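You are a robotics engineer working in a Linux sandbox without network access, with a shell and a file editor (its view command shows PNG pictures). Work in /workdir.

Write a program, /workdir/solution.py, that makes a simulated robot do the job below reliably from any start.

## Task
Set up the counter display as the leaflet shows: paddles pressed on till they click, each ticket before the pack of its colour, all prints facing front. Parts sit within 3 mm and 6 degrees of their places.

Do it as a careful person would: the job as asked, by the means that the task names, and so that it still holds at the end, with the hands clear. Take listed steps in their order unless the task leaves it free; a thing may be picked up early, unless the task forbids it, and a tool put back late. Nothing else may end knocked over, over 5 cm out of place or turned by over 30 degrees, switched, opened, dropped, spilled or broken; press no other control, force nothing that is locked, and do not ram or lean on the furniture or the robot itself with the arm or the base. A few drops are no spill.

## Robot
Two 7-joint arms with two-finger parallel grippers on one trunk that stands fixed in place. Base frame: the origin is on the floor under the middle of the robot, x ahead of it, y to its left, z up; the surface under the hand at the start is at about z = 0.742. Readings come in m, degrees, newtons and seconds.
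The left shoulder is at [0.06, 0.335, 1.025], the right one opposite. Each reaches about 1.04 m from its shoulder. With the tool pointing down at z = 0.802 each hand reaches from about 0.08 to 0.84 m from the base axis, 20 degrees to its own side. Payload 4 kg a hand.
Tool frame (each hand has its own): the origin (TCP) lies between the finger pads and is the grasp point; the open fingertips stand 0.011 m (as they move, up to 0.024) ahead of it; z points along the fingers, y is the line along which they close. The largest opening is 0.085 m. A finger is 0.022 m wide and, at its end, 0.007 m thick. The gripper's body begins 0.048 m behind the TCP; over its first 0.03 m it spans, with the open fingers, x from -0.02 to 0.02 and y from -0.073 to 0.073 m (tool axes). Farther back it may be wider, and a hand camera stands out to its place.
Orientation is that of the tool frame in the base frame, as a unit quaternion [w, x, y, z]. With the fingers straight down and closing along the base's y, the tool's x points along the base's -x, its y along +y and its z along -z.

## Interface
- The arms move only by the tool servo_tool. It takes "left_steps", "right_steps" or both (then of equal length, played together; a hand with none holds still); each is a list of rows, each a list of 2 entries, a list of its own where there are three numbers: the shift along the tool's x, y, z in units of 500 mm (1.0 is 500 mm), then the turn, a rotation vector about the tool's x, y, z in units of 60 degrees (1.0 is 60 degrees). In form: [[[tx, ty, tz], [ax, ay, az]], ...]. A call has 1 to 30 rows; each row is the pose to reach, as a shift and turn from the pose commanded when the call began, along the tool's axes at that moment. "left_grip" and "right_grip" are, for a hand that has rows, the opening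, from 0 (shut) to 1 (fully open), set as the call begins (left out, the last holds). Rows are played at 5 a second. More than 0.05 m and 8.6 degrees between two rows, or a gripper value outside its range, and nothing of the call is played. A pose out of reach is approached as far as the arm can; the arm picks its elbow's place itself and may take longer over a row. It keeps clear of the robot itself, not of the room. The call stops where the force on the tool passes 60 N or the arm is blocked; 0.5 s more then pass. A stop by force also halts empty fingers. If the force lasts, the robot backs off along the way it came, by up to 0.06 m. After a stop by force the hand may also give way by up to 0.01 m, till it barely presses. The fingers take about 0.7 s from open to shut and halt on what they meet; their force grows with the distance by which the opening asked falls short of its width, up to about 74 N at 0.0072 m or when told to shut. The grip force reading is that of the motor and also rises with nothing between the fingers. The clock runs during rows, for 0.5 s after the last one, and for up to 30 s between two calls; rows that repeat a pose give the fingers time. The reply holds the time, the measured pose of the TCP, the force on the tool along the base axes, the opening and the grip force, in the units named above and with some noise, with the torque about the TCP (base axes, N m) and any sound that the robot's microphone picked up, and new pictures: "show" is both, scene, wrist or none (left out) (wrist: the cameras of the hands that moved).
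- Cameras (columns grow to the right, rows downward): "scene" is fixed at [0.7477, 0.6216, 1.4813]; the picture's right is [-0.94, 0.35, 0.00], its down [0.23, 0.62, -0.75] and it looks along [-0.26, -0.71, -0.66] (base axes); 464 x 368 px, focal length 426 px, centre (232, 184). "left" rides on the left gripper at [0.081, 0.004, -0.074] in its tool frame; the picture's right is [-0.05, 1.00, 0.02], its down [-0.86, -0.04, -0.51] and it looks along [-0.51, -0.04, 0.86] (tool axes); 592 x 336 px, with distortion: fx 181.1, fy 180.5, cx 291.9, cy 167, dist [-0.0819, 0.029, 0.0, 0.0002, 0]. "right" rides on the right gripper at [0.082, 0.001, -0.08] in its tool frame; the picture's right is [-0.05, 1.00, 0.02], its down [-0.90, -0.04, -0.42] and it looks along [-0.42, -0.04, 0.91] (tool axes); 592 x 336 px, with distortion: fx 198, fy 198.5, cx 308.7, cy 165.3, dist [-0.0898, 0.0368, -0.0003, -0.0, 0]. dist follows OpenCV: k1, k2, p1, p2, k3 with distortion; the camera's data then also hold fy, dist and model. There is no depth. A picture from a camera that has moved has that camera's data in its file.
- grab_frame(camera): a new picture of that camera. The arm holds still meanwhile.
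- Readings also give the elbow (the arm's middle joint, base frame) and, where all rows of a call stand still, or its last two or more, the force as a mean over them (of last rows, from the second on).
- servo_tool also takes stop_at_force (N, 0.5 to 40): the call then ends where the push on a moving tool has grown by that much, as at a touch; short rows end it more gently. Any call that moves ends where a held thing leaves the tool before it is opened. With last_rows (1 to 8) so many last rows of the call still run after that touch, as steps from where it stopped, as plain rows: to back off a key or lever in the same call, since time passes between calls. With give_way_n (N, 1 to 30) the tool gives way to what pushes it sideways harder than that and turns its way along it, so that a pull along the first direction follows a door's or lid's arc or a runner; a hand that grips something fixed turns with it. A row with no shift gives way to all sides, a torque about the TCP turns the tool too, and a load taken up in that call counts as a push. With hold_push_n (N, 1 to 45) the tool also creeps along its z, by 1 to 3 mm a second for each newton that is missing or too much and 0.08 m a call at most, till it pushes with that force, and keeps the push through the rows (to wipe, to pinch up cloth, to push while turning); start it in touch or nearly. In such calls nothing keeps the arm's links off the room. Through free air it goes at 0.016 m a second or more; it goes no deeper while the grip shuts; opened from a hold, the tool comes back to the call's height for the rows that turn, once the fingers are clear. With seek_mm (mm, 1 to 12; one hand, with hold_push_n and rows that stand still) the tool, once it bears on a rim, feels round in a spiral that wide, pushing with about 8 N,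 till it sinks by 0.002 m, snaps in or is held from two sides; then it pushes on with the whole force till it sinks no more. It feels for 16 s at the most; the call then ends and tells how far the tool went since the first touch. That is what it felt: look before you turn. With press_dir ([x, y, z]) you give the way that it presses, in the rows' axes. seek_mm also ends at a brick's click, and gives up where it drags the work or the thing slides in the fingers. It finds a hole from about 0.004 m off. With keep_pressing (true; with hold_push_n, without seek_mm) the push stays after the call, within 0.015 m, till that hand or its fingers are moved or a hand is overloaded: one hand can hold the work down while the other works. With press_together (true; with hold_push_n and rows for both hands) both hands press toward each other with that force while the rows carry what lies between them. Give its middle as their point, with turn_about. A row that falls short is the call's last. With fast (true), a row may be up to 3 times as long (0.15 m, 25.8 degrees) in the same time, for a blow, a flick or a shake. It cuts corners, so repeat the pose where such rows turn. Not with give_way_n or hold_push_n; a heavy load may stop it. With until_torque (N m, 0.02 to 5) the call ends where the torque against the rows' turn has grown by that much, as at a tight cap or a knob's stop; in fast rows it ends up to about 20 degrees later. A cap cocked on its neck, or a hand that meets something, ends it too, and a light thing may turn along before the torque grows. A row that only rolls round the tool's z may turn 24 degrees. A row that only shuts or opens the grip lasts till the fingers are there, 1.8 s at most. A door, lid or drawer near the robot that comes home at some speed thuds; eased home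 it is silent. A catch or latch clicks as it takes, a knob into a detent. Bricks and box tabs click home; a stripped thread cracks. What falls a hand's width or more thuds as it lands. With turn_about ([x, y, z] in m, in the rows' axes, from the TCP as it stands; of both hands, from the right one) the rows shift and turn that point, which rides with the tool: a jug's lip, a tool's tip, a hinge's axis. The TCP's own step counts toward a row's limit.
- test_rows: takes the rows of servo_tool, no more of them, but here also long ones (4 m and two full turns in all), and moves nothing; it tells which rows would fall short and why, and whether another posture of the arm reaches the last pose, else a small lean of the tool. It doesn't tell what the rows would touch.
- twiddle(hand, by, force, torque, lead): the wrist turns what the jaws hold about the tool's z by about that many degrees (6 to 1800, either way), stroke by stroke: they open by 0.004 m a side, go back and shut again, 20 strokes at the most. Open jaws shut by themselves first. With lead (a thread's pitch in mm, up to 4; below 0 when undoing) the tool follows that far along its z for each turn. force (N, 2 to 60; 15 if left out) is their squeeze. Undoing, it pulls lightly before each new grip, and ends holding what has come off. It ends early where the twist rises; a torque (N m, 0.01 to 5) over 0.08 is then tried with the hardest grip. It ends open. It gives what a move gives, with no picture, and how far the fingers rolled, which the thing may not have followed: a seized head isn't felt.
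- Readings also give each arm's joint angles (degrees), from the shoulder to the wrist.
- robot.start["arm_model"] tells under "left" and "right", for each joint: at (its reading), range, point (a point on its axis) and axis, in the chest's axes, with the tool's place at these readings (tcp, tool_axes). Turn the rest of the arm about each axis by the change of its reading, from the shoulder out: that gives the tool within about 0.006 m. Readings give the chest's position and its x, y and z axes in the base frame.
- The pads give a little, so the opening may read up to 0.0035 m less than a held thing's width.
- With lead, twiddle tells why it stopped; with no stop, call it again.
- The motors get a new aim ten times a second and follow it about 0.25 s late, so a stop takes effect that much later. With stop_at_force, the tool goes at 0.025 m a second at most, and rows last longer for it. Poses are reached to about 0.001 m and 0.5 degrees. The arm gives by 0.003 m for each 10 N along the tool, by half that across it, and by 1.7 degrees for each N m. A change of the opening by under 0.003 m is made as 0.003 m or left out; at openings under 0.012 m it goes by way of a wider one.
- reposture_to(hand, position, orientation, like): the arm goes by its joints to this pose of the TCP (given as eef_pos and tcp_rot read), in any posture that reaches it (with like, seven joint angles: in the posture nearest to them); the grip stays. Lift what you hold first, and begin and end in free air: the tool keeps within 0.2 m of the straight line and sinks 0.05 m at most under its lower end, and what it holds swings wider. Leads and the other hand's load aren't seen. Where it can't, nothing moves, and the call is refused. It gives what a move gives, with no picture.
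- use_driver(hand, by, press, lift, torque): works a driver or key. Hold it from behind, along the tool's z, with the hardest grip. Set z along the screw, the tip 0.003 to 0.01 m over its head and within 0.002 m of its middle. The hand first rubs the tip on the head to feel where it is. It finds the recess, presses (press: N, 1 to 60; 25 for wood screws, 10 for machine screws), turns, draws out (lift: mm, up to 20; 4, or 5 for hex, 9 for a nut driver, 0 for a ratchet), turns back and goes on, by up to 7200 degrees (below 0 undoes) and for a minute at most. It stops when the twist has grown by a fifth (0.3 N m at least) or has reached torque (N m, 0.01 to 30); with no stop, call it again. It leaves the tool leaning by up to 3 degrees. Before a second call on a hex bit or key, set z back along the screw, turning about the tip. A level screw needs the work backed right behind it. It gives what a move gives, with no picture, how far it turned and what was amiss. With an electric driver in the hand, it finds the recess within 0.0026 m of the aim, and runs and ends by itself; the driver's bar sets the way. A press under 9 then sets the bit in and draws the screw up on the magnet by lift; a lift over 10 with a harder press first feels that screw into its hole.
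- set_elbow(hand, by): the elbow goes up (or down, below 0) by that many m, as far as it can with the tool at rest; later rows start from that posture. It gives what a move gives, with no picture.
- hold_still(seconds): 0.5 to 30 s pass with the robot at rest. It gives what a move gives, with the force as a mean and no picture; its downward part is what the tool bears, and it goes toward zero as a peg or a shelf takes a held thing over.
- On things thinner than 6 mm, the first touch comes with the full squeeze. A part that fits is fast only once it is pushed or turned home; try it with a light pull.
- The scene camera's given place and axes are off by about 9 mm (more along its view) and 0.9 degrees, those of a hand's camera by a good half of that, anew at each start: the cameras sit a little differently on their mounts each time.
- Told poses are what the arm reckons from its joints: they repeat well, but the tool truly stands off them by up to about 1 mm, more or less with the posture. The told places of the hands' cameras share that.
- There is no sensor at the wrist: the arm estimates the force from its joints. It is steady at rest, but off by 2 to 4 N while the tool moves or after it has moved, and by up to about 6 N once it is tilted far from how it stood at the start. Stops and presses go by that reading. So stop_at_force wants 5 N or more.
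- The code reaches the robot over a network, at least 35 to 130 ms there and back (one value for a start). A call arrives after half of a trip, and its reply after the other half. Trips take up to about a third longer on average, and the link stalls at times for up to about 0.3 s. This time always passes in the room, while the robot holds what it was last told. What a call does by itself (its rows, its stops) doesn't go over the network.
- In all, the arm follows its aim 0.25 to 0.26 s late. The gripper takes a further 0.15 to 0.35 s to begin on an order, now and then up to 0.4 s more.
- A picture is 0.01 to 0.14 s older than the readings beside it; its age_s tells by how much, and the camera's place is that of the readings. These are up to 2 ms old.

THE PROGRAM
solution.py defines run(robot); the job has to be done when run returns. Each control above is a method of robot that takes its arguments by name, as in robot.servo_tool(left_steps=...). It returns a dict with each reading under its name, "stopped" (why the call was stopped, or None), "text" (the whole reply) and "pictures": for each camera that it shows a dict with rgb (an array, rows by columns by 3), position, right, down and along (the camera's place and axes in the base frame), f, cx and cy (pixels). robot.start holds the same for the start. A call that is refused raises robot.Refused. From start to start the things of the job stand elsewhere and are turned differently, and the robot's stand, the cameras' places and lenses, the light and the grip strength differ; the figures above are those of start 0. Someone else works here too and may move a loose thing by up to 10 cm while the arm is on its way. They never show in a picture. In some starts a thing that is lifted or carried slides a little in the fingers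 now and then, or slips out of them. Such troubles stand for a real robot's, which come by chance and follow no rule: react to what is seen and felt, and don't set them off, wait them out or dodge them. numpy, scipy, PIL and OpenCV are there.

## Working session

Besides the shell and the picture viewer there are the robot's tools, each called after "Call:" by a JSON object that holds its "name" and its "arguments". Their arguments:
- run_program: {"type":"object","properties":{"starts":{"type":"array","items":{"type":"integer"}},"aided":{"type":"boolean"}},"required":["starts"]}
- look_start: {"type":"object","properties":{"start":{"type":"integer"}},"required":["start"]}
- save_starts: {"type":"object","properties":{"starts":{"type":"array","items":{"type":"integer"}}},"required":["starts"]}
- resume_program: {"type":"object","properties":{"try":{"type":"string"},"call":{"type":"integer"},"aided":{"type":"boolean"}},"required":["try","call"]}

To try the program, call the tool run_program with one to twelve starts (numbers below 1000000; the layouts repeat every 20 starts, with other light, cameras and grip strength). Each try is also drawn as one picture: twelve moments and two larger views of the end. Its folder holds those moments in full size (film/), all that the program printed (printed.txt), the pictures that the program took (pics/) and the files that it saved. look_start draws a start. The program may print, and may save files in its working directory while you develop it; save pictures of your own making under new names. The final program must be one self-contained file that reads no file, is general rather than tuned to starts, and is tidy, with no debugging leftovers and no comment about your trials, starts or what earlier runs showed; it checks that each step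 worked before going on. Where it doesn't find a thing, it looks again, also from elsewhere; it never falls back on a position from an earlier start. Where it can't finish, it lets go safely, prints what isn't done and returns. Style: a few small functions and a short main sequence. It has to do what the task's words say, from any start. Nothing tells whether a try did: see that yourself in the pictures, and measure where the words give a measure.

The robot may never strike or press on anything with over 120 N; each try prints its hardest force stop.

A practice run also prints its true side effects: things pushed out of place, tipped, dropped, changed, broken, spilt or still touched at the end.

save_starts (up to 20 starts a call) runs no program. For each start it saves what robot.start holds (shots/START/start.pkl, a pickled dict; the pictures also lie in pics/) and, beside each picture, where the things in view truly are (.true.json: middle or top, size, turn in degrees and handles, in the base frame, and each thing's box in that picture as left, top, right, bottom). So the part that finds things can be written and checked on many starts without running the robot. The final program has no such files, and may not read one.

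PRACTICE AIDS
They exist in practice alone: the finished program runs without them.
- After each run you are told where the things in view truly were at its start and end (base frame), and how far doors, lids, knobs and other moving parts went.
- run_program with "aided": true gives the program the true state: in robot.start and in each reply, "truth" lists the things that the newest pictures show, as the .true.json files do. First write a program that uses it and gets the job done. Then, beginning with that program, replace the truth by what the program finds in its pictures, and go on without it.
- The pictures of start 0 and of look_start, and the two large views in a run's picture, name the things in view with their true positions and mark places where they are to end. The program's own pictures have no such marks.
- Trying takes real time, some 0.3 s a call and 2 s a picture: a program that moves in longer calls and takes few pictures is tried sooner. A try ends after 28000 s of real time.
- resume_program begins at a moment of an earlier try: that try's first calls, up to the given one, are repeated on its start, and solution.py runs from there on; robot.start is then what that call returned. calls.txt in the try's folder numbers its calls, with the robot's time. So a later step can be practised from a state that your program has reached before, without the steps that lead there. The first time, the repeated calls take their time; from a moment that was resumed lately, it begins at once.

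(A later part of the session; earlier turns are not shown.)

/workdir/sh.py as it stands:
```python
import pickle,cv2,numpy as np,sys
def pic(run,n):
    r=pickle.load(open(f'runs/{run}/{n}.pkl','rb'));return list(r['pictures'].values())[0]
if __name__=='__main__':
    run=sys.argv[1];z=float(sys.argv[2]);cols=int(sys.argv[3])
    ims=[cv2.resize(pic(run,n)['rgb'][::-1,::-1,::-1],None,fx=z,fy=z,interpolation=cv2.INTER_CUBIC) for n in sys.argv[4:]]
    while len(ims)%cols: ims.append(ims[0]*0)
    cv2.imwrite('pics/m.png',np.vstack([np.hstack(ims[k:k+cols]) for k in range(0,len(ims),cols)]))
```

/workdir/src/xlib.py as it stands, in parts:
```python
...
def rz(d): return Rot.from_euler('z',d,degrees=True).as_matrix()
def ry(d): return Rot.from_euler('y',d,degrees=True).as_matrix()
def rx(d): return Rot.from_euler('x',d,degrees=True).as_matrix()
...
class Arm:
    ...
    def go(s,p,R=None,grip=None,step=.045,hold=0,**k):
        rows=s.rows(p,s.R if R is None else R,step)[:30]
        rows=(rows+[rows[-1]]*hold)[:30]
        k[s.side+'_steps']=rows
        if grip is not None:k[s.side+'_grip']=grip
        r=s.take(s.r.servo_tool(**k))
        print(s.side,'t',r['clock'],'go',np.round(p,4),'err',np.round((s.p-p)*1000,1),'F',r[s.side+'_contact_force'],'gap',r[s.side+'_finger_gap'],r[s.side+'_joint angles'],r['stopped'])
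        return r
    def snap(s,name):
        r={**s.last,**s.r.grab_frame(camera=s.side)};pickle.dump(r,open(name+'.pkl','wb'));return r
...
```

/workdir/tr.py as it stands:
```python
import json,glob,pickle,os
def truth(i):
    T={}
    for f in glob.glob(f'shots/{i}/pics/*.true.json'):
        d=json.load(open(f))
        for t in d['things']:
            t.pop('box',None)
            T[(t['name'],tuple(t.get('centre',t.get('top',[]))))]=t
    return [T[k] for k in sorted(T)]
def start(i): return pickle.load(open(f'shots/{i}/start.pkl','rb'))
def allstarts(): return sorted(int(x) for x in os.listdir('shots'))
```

View /workdir/pics/m1.png

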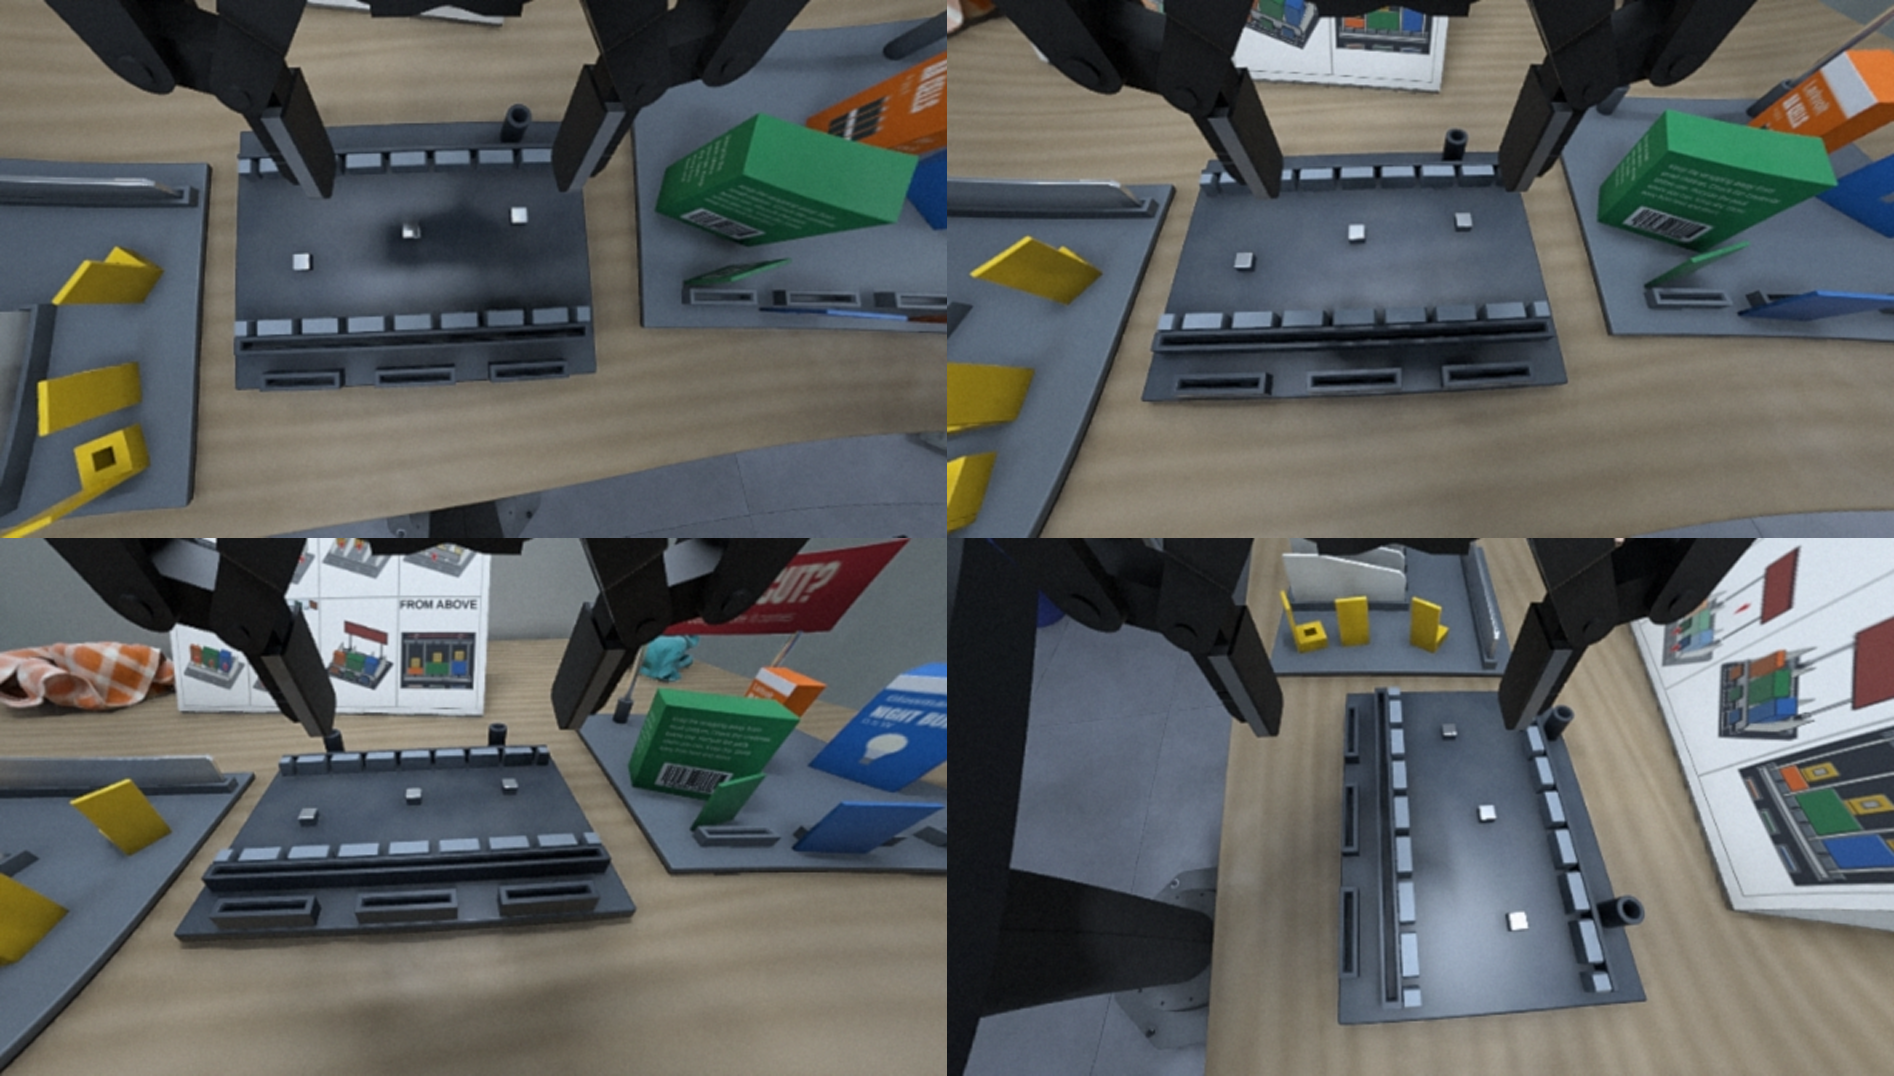

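View /workdir/pics/m.png

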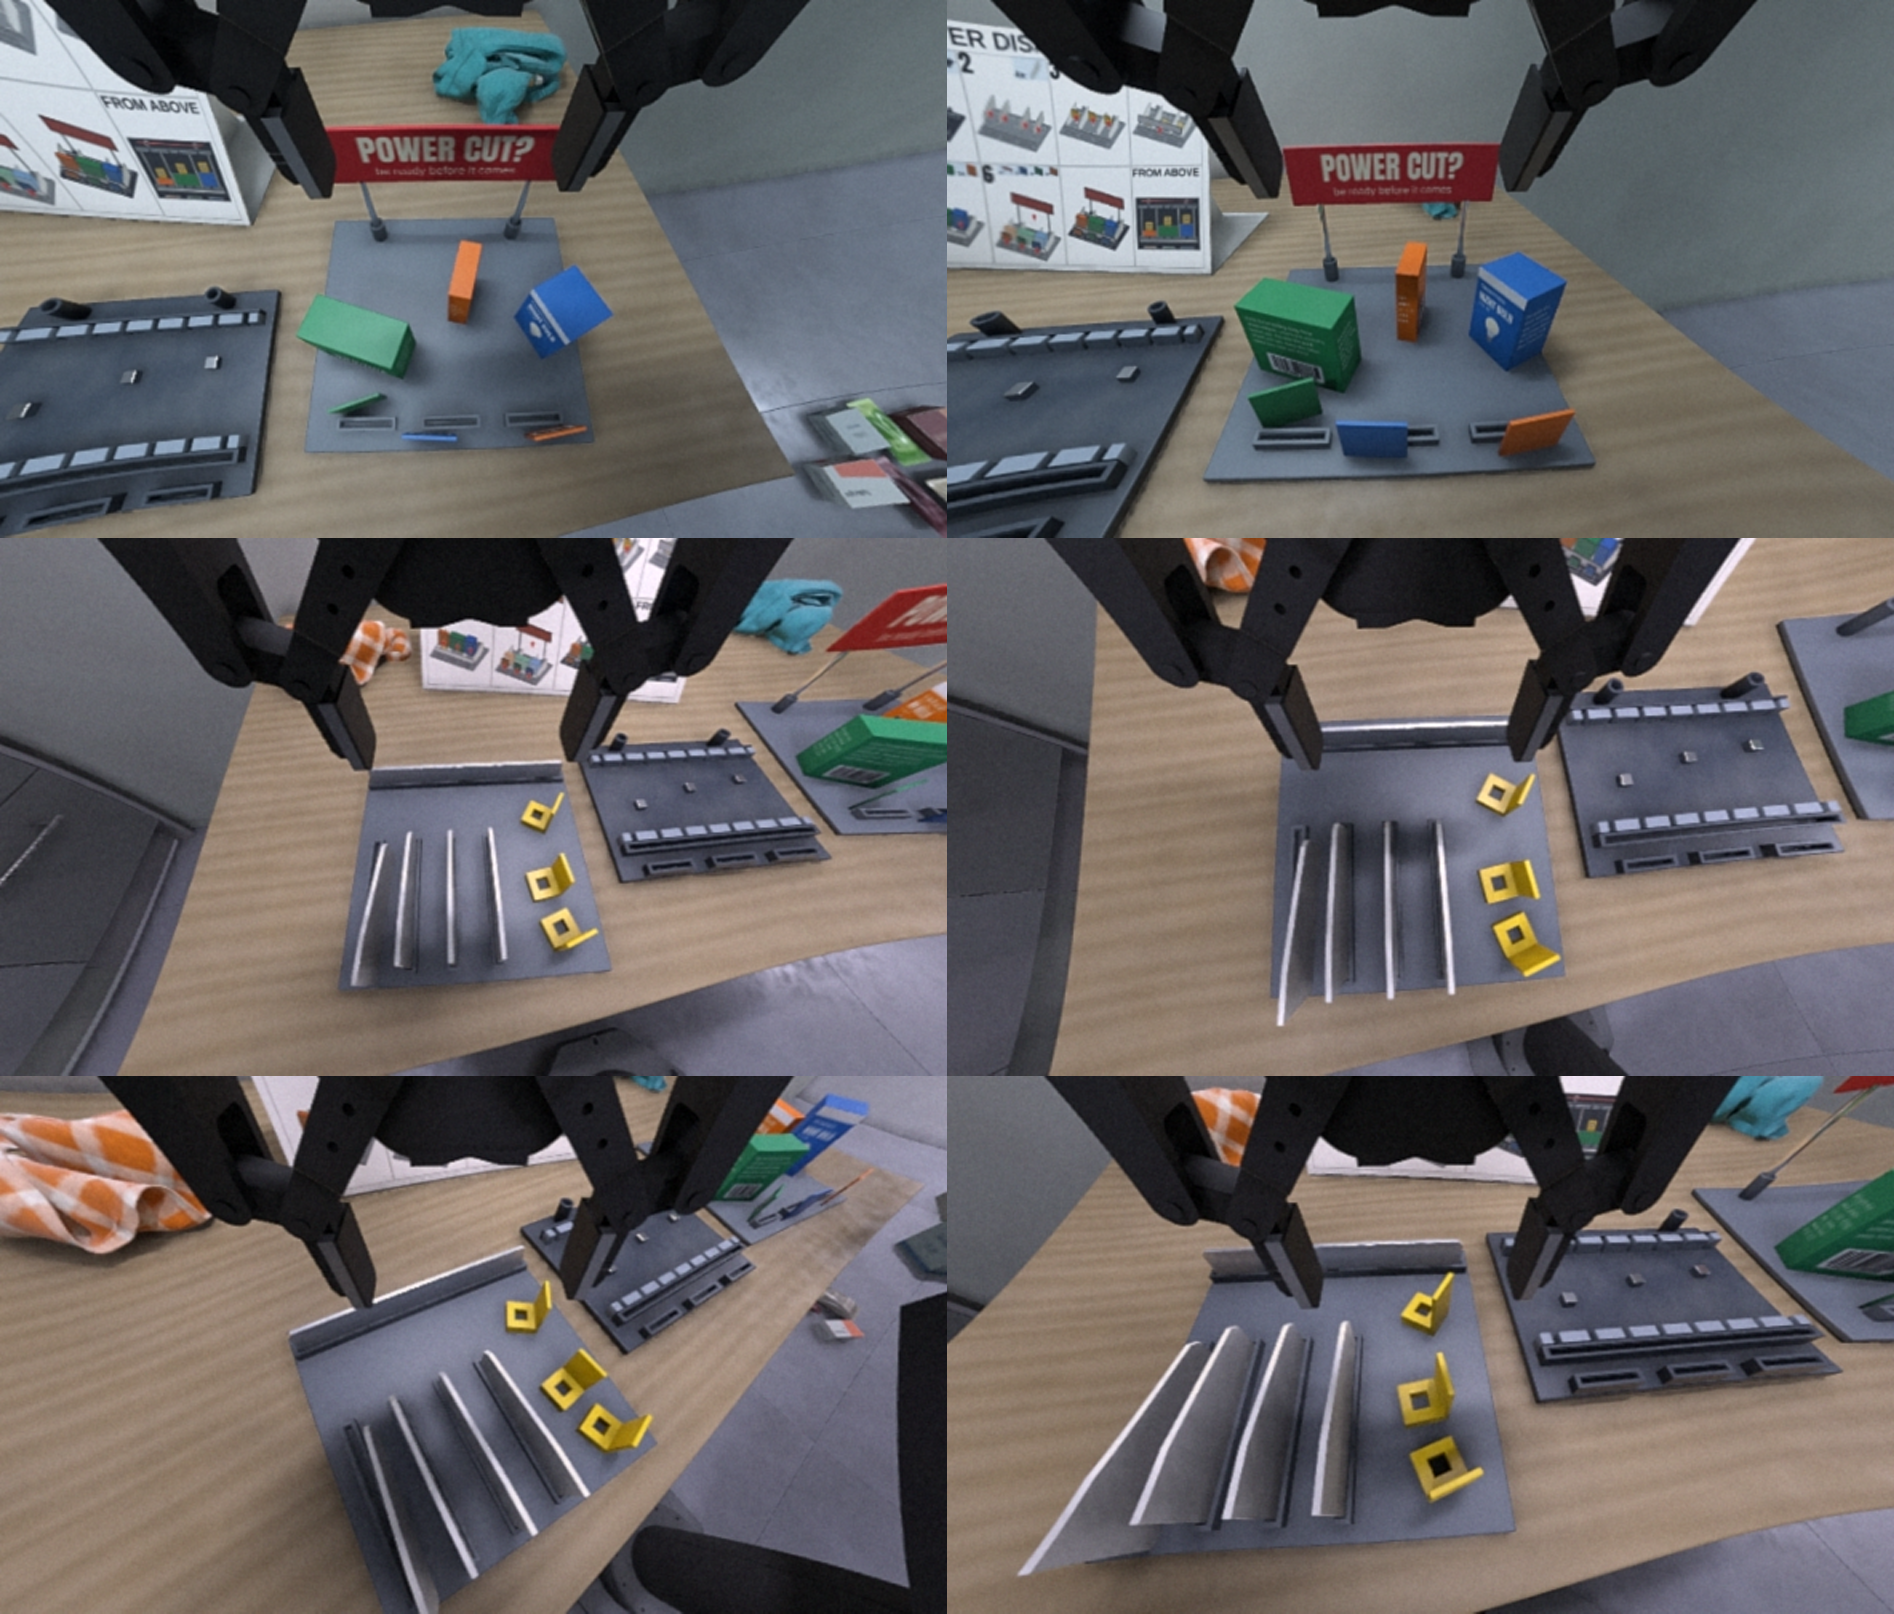

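```bash
cd /workdir
python3 - <<'E'
from tr import *
import numpy as np
w=lambda a:int((a+180)%360-180)
for i in range(20):
    T=truth(i);g=lambda n:[t for t in T if n in t['name']]
    f=g('fence')[0];s=g('sign')[0]
    print(i,'F',int(f['yaw']),f['centre'][:2],'D',[w(t['yaw']-f['yaw']) for t in T if t['name']=='divider'],'S',int(s['yaw']),'T',[w(t['yaw']-s['yaw']) for t in g('ticket')],'P',[w(t['yaw']-s['yaw']) for t in g('pack')], 'mind',round(min(np.hypot(*(np.array(a['centre'])-b['centre'])[:2]) for a in g('paddle') for b in g('paddle') if a is not b),3),
     np.round(np.diff(sorted(np.dot(t['centre'][:2],[np.cos(np.radians(f['yaw'])),np.sin(np.radians(f['yaw']))]) for t in T if t['name']=='divider'))*1000))
E
cat > o.py <<'E'
from sh import *
def proj(p,P):
    q=(P-p['position'])@np.c_[p['right'],p['down'],p['along']]
    x,y=q[...,0]/q[...,2],q[...,1]/q[...,2];r=x*x+y*y;k1,k2,p1,p2,k3=p['dist']
    g=1+k1*r+k2*r*r
    return np.stack([p['f']*(x*g+2*p1*x*y+p2*(r+2*x*x))+p['cx'],p['fy']*(y*g+p1*(r+2*y*y)+2*p2*x*y)+p['cy']],-1)
a=np.radians(-110);ims=[]
for n,z in(('b1',.764),('b5',.764)):
    p=pic('005_start0',n)
    X,Y=np.meshgrid(np.arange(-700,700)*.0002,-np.arange(-520,520)*.0002)
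    P=np.stack([.559+X*np.cos(a)-Y*np.sin(a),-.149+X*np.sin(a)+Y*np.cos(a),X*0+z],-1)
    im=cv2.remap(p['rgb'][...,::-1],proj(p,P).astype('f4'),None,cv2.INTER_CUBIC)
    ims.append((255*(im/255)**.7).astype('u1'))
cv2.imwrite('pics/m.png',ims[0])
E
python3 o.py
```

```text
0 F 68 [0.7, 0.098] D [0, 0, -3, 0] S -113 T [177, -162, -172] P [-104, -63, 161] mind 0.045 [41. 40. 27.]
1 F 108 [0.668, 0.178] D [-2, -1, -1, 0] S -79 T [-172, -176, -175] P [-172, 113, -6] mind 0.038 [30. 47. 21.]
2 F 76 [0.741, 0.216] D [0, -1, 0, 0] S -127 T [-155, 3, 4] P [14, 37, 74] mind 0.049 [40. 40. 27.]
3 F 80 [0.756, 0.219] D [-1, -5, 0, -5] S -103 T [166, 175, -171] P [48, 105, -27] mind 0.066 [32. 58. 53.]
4 F 93 [0.66, 0.339] D [2, 3, 2, 2] S -84 T [171, 169, 179] P [-22, 103, -84] mind 0.06 [25. 43. 66.]
5 F 88 [0.639, 0.226] D [0, 0, 0, -9] S -101 T [-176, -178, -165] P [171, -172, 26] mind 0.058 [71. 30. 40.]
6 F 83 [0.622, 0.349] D [0, -180, -180, 0] S -84 T [-180, 162, -180] P [-28, 113, 124] mind 0.046 [40. 39. 39.]
7 F 102 [0.755, 0.308] D [-3, 0, -2, 9] S -77 T [-173, -178, 172] P [-138, -71, 41] mind 0.057 [48. 54. 56.]
8 F 88 [0.647, 0.089] D [0, 0, 0, 4] S -84 T [-180, -178, 0] P [-130, -64, 77] mind 0.057 [28. 56. 42.]
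9 F 63 [0.607, 0.197] D [-7, 0, -1, 0] S -77 T [-174, -177, -176] P [-103, 142, 95] mind 0.063 [22. 18. 60.]
10 F 103 [0.777, 0.188] D [0, -4, 6, -3] S -107 T [4, -175, 171] P [136, 76, 143] mind 0.065 [68. 40. 22.]
11 F 84 [0.659, 0.16] D [0, 0, -2, 0] S -84 T [-13, -180, -177] P [49, -160, 22] mind 0.041 [38. 59. 32.]
12 F 98 [0.625, 0.388] D [179, 6, -178, 177] S -94 T [-175, -174, 173] P [-109, 126, -25] mind 0.07 [36. 43. 40.]
13 F 111 [0.627, 0.309] D [0, -180, -180, -180] S -92 T [-170, -170, 165] P [178, 143, -15] mind 0.053 [40. 40. 40.]
14 F 77 [0.597, 0.029] D [0, 3, -12, 4] S -94 T [-176, -180, 0] P [-2, 4, 117] mind 0.061 [27. 33. 78.]
15 F 112 [0.685, 0.248] D [4, -2, 0, -5] S -66 T [167, 175, -180] P [-114, 51, 44] mind 0.052 [54. 26. 42.]
16 F 103 [0.517, 0.296] D [0, 1, -2, 1] S -82 T [-175, -180, 165] P [67, 34, 79] mind 0.045 [55. 27. 53.]
17 F 88 [0.636, 0.32] D [-5, 0, 4, 0] S -83 T [16, 163, 2] P [-105, 21, -97] mind 0.05 [54. 26. 27.]
18 F 78 [0.654, 0.171] D [0, 6, 0, 2] S -93 T [8, 169, 5] P [176, -134, -126] mind 0.051 [59. 23. 29.]
19 F 78 [0.651, 0.057] D [6, 0, 0, 0] S -123 T [-169, -2, 11] P [16, 86, -92] mind 0.064 [24. 39. 39.]
```

View /workdir/pics/m.png

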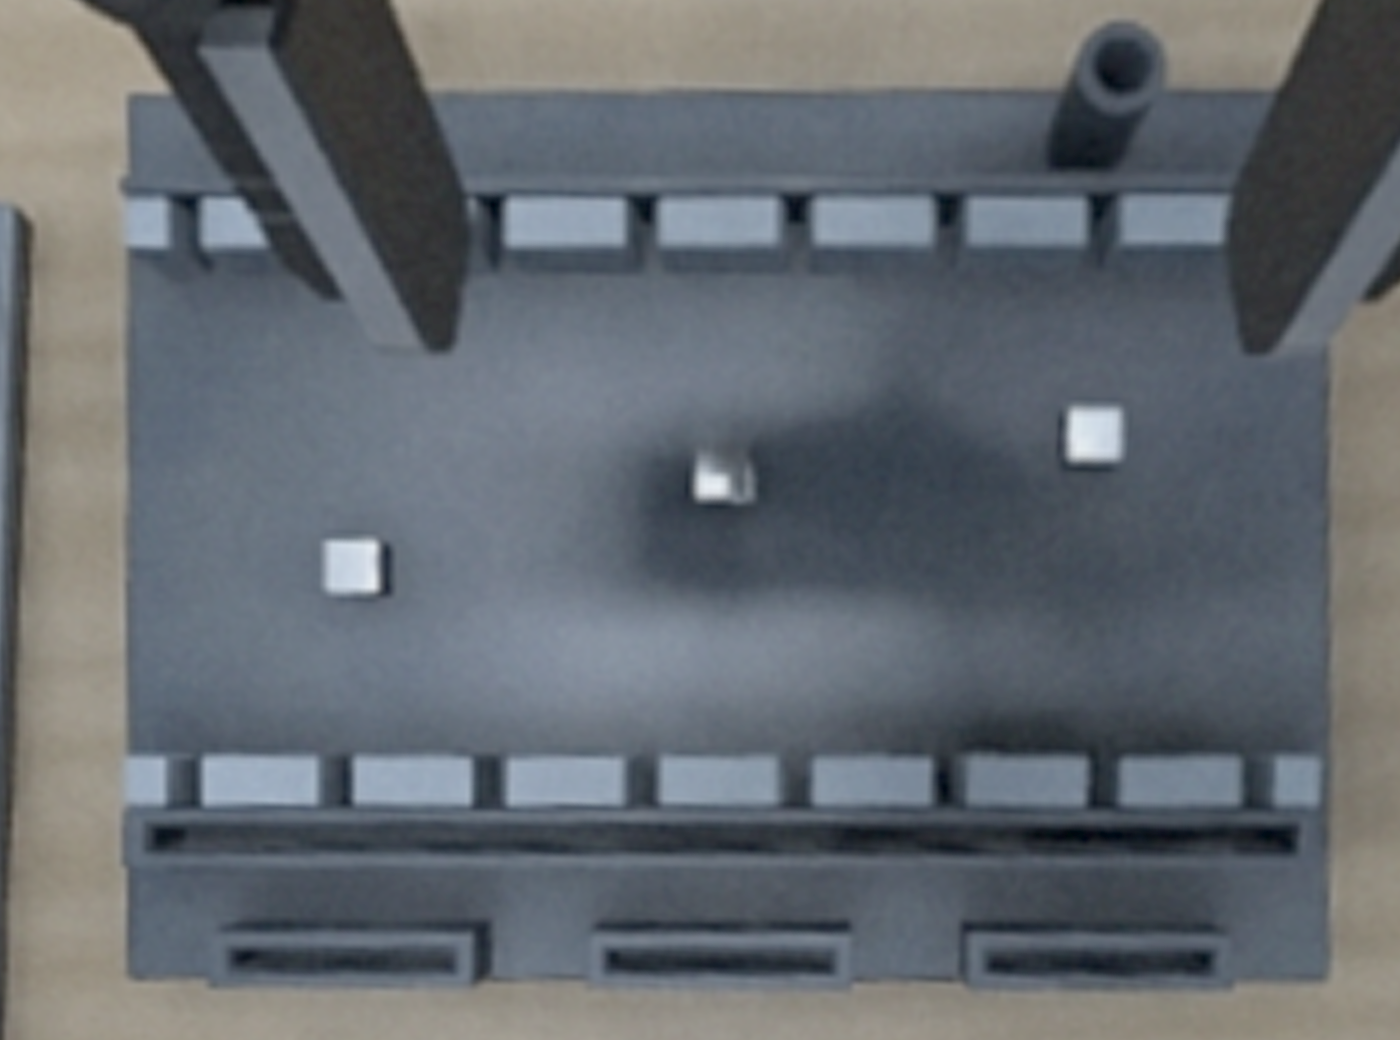

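```bash
cd /workdir; cat > src/x2.py <<'E'
def run(robot):
    L=Arm(robot,'left');R=Arm(robot,'right')
    def at(A,p,yaw,name,pitch=0,grip=None,roll=0):
        A.go(p,rz(yaw)@ry(-pitch)@rx(roll)@DOWN,hold=2 if grip is None else 6,grip=grip)
        if name:A.snap(name)
    R.go([.40,-.45,1.05],DOWN)
    at(L,[.58,.13,.93],-22,'e0')
    at(L,[.57,.10,.85],-22,'e1')
    at(L,[.56,.07,.85],-70,'e2')
    at(L,[.56,.20,.85],-112,'e3')
    at(L,[.59,.27,.83],-112,'e4',25)
    at(L,[.56,.09,.85],-160,'e5')
    at(L,[.66,.11,.85],-202,'e6')
    at(L,[.70,.15,.82],-202,'e7')
    at(L,[.56,.08,.85],-202,'e8')
    at(L,[.55,.10,.84],-250,'e9')
    at(L,[.55,.10,.84],-285,'e10')
    at(L,[.55,-.10,.87],-285,'c0')
    at(L,[.55,-.12,.86],-200,'c1')
    at(L,[.56,-.12,.86],-110,'c2')
    at(L,[.54,-.12,.85],-20,'c3')
    at(L,[.49,-.12,.82],-20,'c4',30)
    at(L,[.56,-.11,.81],-20,'c5')
    at(L,[.56,-.11,.90],-20,None)
    at(L,[.66,.11,.83],-22,'e11',30)
    at(L,[.5,.3,1.0],-22,None)
    at(L,[.75,.42,.90],-22,'f0',20)
    at(L,[.75,.42,.90],-22,'f1',20,grip=.5)
    at(L,[.75,.42,.90],-22,'f2',20,grip=.2)
    at(L,[.75,.42,.90],-22,'f3',20,grip=.05)
    at(L,[.45,.4,1.0],-22,None,grip=1)
    at(R,[.47,-.45,.95],-22,'h0')
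    at(R,[.50,-.46,.93],-22,'h1',40)
    at(R,[.42,-.43,.90],-22,'h2')
    at(R,[.45,-.42,.93],-112,'h3')
    at(R,[.42,-.40,.89],-202,'h4')
    at(R,[.38,-.46,.87],-202,'h5')
    at(R,[.50,-.45,.97],-202,'h6')
    at(R,[.62,-.50,.97],-202,'h7')
    at(R,[.47,-.50,.95],-280,'h8')
    at(R,[.54,-.16,.95],-270,None)
    at(R,[.55,-.16,.85],-250,'a0')
    at(R,[.56,-.15,.85],-200,'a1')
    at(R,[.53,-.15,.81],-200,'a2')
    at(R,[.56,-.15,.85],-110,'a3')
    at(R,[.56,-.18,.81],-20,'a4')
    at(R,[.63,-.20,.815],-20,'a5')
    at(R,[.70,-.27,.86],-20,'l2',35)
    at(R,[.735,-.32,.83],-20,'l3',35)
    at(R,[.78,-.22,.97],-20,'l4',35)
E
cat src/xlib.py src/x2.py > solution.py; cat > src/a_geometry.py <<'E'
"""Sets up the counter display: dividers, paddles, fence, packs, tickets and header sign."""
import itertools

import cv2
import numpy as np
from numpy.linalg import inv, norm
from scipy.spatial import ConvexHull
from scipy.spatial.transform import Rotation

MM = 0.001
DEG = np.pi / 180


# ---------------------------------------------------------------- poses (4 x 4 matrices)

def pose(position=(0, 0, 0), rotation=None):
    matrix = np.eye(4)
    matrix[:3, 3] = position
    if rotation is not None:
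        matrix[:3, :3] = rotation
    return matrix


def shift(x=0.0, y=0.0, z=0.0):
    return pose((x, y, z))


def turn(axis, degrees):
    return twist(np.eye(6)[3 + "xyz".index(axis)] * degrees * DEG)


def twist(six):
    """The pose given by a shift and a rotation vector."""
    return pose(six[:3], cv2.Rodrigues(np.array(six[3:6], float))[0])


def rotvec(matrix):
    return Rotation.from_matrix(matrix[:3, :3]).as_rotvec()


def apply(matrix, points):
    return np.asarray(points) @ matrix[:3, :3].T + matrix[:3, 3]


def heading(matrix):
    return np.arctan2(matrix[1, 0], matrix[0, 0]) / DEG


def apart(a, b):
    """Distance (m) and angle (degrees) between two poses."""
    return norm(a[:3, 3] - b[:3, 3]), norm(rotvec(inv(a) @ b)) / DEG


def unit(vectors):
    return vectors / (norm(vectors, axis=-1, keepdims=True) + 1e-12)


DOWN = turn("y", 180)


# ---------------------------------------------------------------- shapes

def box(xs, ys, zs):
    return np.array(list(itertools.product(xs, ys, zs)), float)


def span(middle, size):
    return middle - size / 2, middle + size / 2


def rod(x, y, radius, zs):
    angles = np.arange(16) * np.pi / 8
    return np.array([(x + radius * np.cos(a), y + radius * np.sin(a), z) for a in angles for z in zs])


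def walls(outer_x, outer_y, inner_x, inner_y, zs):
    """Four boxes round a rectangular hole."""
    return ([box(outer_x, ys, zs) for ys in zip(outer_y, inner_y)]
            + [box(xs, inner_y, zs) for xs in zip(outer_x, inner_x)])


class Shape:
    """A union of convex solids, with sample points along the edges that can show."""

    def __init__(self, solids, scale, step=2.5 * MM):
        self.solids = [np.asarray(solid, float) * scale for solid in solids]
        self.corners = np.vstack(self.solids)
        self.low, self.high = self.corners.min(0), self.corners.max(0)
        self.middle, self.size = (self.low + self.high) / 2, self.high - self.low
        hulls = [ConvexHull(solid) for solid in self.solids]
        self.planes = [np.unique(hull.equations.round(7), axis=0) for hull in hulls]
        samples = np.array([sample for hull in hulls for sample in self.edge_samples(hull, step)])
        point, _, one, two = samples.transpose(1, 0, 2)
        past_one = self.distance(point + 0.2 * MM * (one - 0.5 * two)) < 0
        past_two = self.distance(point + 0.2 * MM * (two - 0.5 * one)) < 0
        past_both = self.distance(point + 0.2 * MM * (one + two)) < 0
        shows = np.where(past_both, past_one != past_two, past_one == past_two)
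        self.points, self.tangents, self.one, self.two = samples[shows].transpose(1, 0, 2)

    @staticmethod
    def edge_samples(hull, step):
        for face, neighbours in enumerate(hull.neighbors):
            for corner, other in enumerate(neighbours):
                one, two = hull.equations[[face, other], :3]
                if other > face and one @ two < 0.9999:
                    a, b = hull.points[np.delete(hull.simplices[face], corner)]
                    count = max(1, round(norm(b - a) / step))
                    for k in range(count):
                        yield a + (b - a) * (k + 0.5) / count, (b - a) / count, one, two

    def distance(self, points):
        """A lower bound of each point's distance from the shape; below zero inside."""
        return np.min([(points @ p[:, :3].T + p[:, 3]).max(-1) for p in self.planes], axis=0)

    def hides(self, eye, points):
        """Which of the points the shape hides from the eye."""
        rays = eye - points
        hidden = np.zeros(len(points), bool)
        near = np.flatnonzero(norm(np.cross(unit(rays), self.middle - points), axis=1) < norm(self.size) / 2)
        for planes in self.planes if len(near) else ():
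            start = planes[:, :3] @ points[near].T + planes[:, 3:] + 0.03 * MM
            rate = planes[:, :3] @ rays[near].T + 1e-12
            crossing = -start / rate
            hidden[near] |= (np.where(rate < 0, crossing, 0).max(0, initial=0)
                             < np.where(rate > 0, crossing, 1).min(0, initial=1))
        return hidden
E
```

```text
(no output)
```

Call:
{"name": "run_program", "arguments": {"starts": [0], "aided": true}}

```text
start 0: the program ran to its end; ended at 101 s after 85 calls; force stops 0; side effects: none; picture: runs/006_start0/film.png
truly, at the start (base frame, m): divider middle [0.589, 0.237, 0.776], turned 65.0 degrees; divider middle [0.59, 0.207, 0.776], turned 68.0 degrees; divider middle [0.575, 0.17, 0.776], turned 68.0 degrees; divider middle [0.56, 0.132, 0.776], turned 68.0 degrees; cell pack middle [0.514, -0.48, 0.789], turned 143.0 degrees; orange ticket middle [0.364, -0.496, 0.771], turned 75.0 degrees; tea light pack middle [0.504, -0.375, 0.787], turned 48.0 degrees; green ticket middle [0.456, -0.351, 0.771], turned 85.0 degrees; night bulb pack middle [0.45, -0.546, 0.79], turned -176.0 degrees; blue ticket middle [0.407, -0.398, 0.771], turned 64.0 degrees; front fence middle [0.7, 0.098, 0.767], turned 68.0 degrees; header sign middle [0.594, -0.497, 0.827], turned -113.0 degrees; paddle middle [0.503, 0.09, 0.773], turned -92.0 degrees; paddle middle [0.547, 0.082, 0.773], turned -12.0 degrees; paddle middle [0.617, 0.046, 0.773], turned -53.0 degrees; divider board middle [0.612, 0.133, 0.751], turned -112.0 degrees
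truly, at the end (base frame, m): divider middle [0.589, 0.237, 0.776], turned 65.0 degrees; divider middle [0.59, 0.207, 0.776], turned 68.0 degrees; divider middle [0.575, 0.17, 0.776], turned 68.0 degrees; divider middle [0.56, 0.132, 0.776], turned 68.0 degrees; cell pack middle [0.514, -0.48, 0.789], turned 143.0 degrees; tea light pack middle [0.504, -0.375, 0.787], turned 48.0 degrees; green ticket middle [0.456, -0.351, 0.771], turned 85.0 degrees; night bulb pack middle [0.45, -0.546, 0.79], turned -176.0 degrees; blue ticket middle [0.407, -0.398, 0.771], turned 64.0 degrees; front fence middle [0.7, 0.098, 0.767], turned 68.0 degrees; header sign middle [0.594, -0.497, 0.827], turned -113.0 degrees; paddle middle [0.503, 0.09, 0.773], turned -92.0 degrees; paddle middle [0.547, 0.082, 0.773], turned -12.0 degrees; paddle middle [0.617, 0.046, 0.773], turned -53.0 degrees; display leaflet middle [0.892, -0.147, 0.875], turned -118.0 degrees; display base middle [0.559, -0.149, 0.761], turned -110.0 degrees
71.1, 96.8, 40.1, 72.8, 136.8] None
right t 60.6 go [ 0.5  -0.46  0.93] err [ 0.2 -0.1 -0.4] F [1.3, -0.7, 0.3] gap 0.0852 [-54.1, 21.5, -52.3, 133.5, 108.6, 26.1, 67.1] None
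right t 63.3 go [ 0.42 -0.43  0.9 ] err [-0.4  0.   0.1] F [1.1, 0.7, -0.9] gap 0.0852 [-60.5, 35.9, -66.2, 111.6, 38.7, 58.2, 134.4] None
right t 66.8 go [ 0.45 -0.42  0.93] err [0.8 0.3 0. ] F [0.1, 2.3, -0.7] gap 0.0852 [-43.2, 26.1, -42.1, 103.7, 20.3, 58.2, 60.9] None
right t 70.3 go [ 0.42 -0.4   0.89] err [-0.1 -0.3 -0.2] F [2.2, 1.6, 0.5] gap 0.0852 [-25.8, 21.3, -18.8, 114.3, 9.3, 45.8, -20.3] None
right t 71.8 go [ 0.38 -0.46  0.87] err [-0.1 -0.8 -0.1] F [2.0, 1.5, -0.7] gap 0.0852 [-35.1, 21.1, -16.7, 119.6, 9.8, 40.5, -9.9] None
right t 73.7 go [ 0.5  -0.45  0.97] err [-0.1  0.   0.7] F [-0.5, 1.9, 0.3] gap 0.0852 [-28.4, 25.0, -19.0, 90.4, 8.7, 65.8, -14.8] None
right t 75.3 go [ 0.62 -0.5   0.97] err [-0.1  0.9 -0.9] F [1.1, 0.3, -0.6] gap 0.0852 [-24.3, 42.3, -16.0, 59.9, 10.8, 79.1, -11.6] None
right t 78.4 go [ 0.47 -0.5   0.95] err [0.  0.2 0.8] F [1.6, -0.5, 0.4] gap 0.0852 [-21.6, 23.4, 1.5, 95.2, -0.6, 61.3, -76.8] None
right t 81.1 go [ 0.54 -0.16  0.95] err [ 1.2 -0.5  0.1] F [1.4, 0.8, 0.0] gap 0.0852 [15.9, 32.0, -5.6, 81.2, 3.2, 67.1, -112.2] None
right t 82.7 go [ 0.55 -0.16  0.85] err [-0.1  0.5  0. ] F [0.8, 0.2, -2.2] gap 0.0852 [12.3, 40.4, -11.0, 87.1, 8.5, 53.5, -95.6] None
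right t 85.1 go [ 0.56 -0.15  0.85] err [-0.1 -0.4  0. ] F [0.4, 1.3, 1.3] gap 0.0852 [6.7, 43.3, -22.6, 84.2, 18.6, 56.1, -53.8] None
right t 86.6 go [ 0.53 -0.15  0.81] err [-0.5  0.3 -0.3] F [1.1, 0.9, 2.6] gap 0.0852 [7.3, 44.0, -22.4, 92.4, 21.0, 47.8, -58.5] None
right t 90.1 go [ 0.56 -0.15  0.85] err [ 0.  -0.1  0.5] F [1.2, -0.9, -1.2] gap 0.0852 [-4.6, 49.9, -45.8, 83.4, 38.3, 63.1, 21.5] None
right t 93.6 go [ 0.56 -0.18  0.81] err [ 0.7  0.5 -0.8] F [0.5, 1.3, 0.0] gap 0.0852 [-14.8, 61.1, -62.6, 87.3, 57.2, 67.6, 101.5] None
right t 95.3 go [ 0.63  -0.2    0.815] err [-0.5 -0.5  0.1] F [0.4, 1.9, -0.1] gap 0.0852 [-13.6, 65.4, -62.5, 72.2, 57.0, 74.1, 112.4] None
right t 97.4 go [ 0.7  -0.27  0.86] err [ 0.1 -0.2  0.2] F [1.7, 1.2, 0.3] gap 0.0852 [-14.5, 52.5, -50.3, 94.8, 90.1, 53.7, 81.6] None
right t 98.9 go [ 0.735 -0.32   0.83 ] err [-0.2  1.3  0.9] F [0.7, 2.0, 3.6] gap 0.0852 [-18.6, 56.6, -47.6, 90.8, 92.8, 48.2, 86.7] None
right t 100.8 go [ 0.78 -0.22  0.97] err [ 0.3 -0.4 -0.9] F [2.2, 2.1, -0.2] gap 0.0852 [-6.3, 53.7, -54.8, 66.4, 76.1, 66.3, 106.0] None
```

```bash
cd /workdir; python3 sh.py 006_start0 1.5 2 e4 e7 e11 e8 h5 h7 a2 l3
```

```text
(no output)
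```

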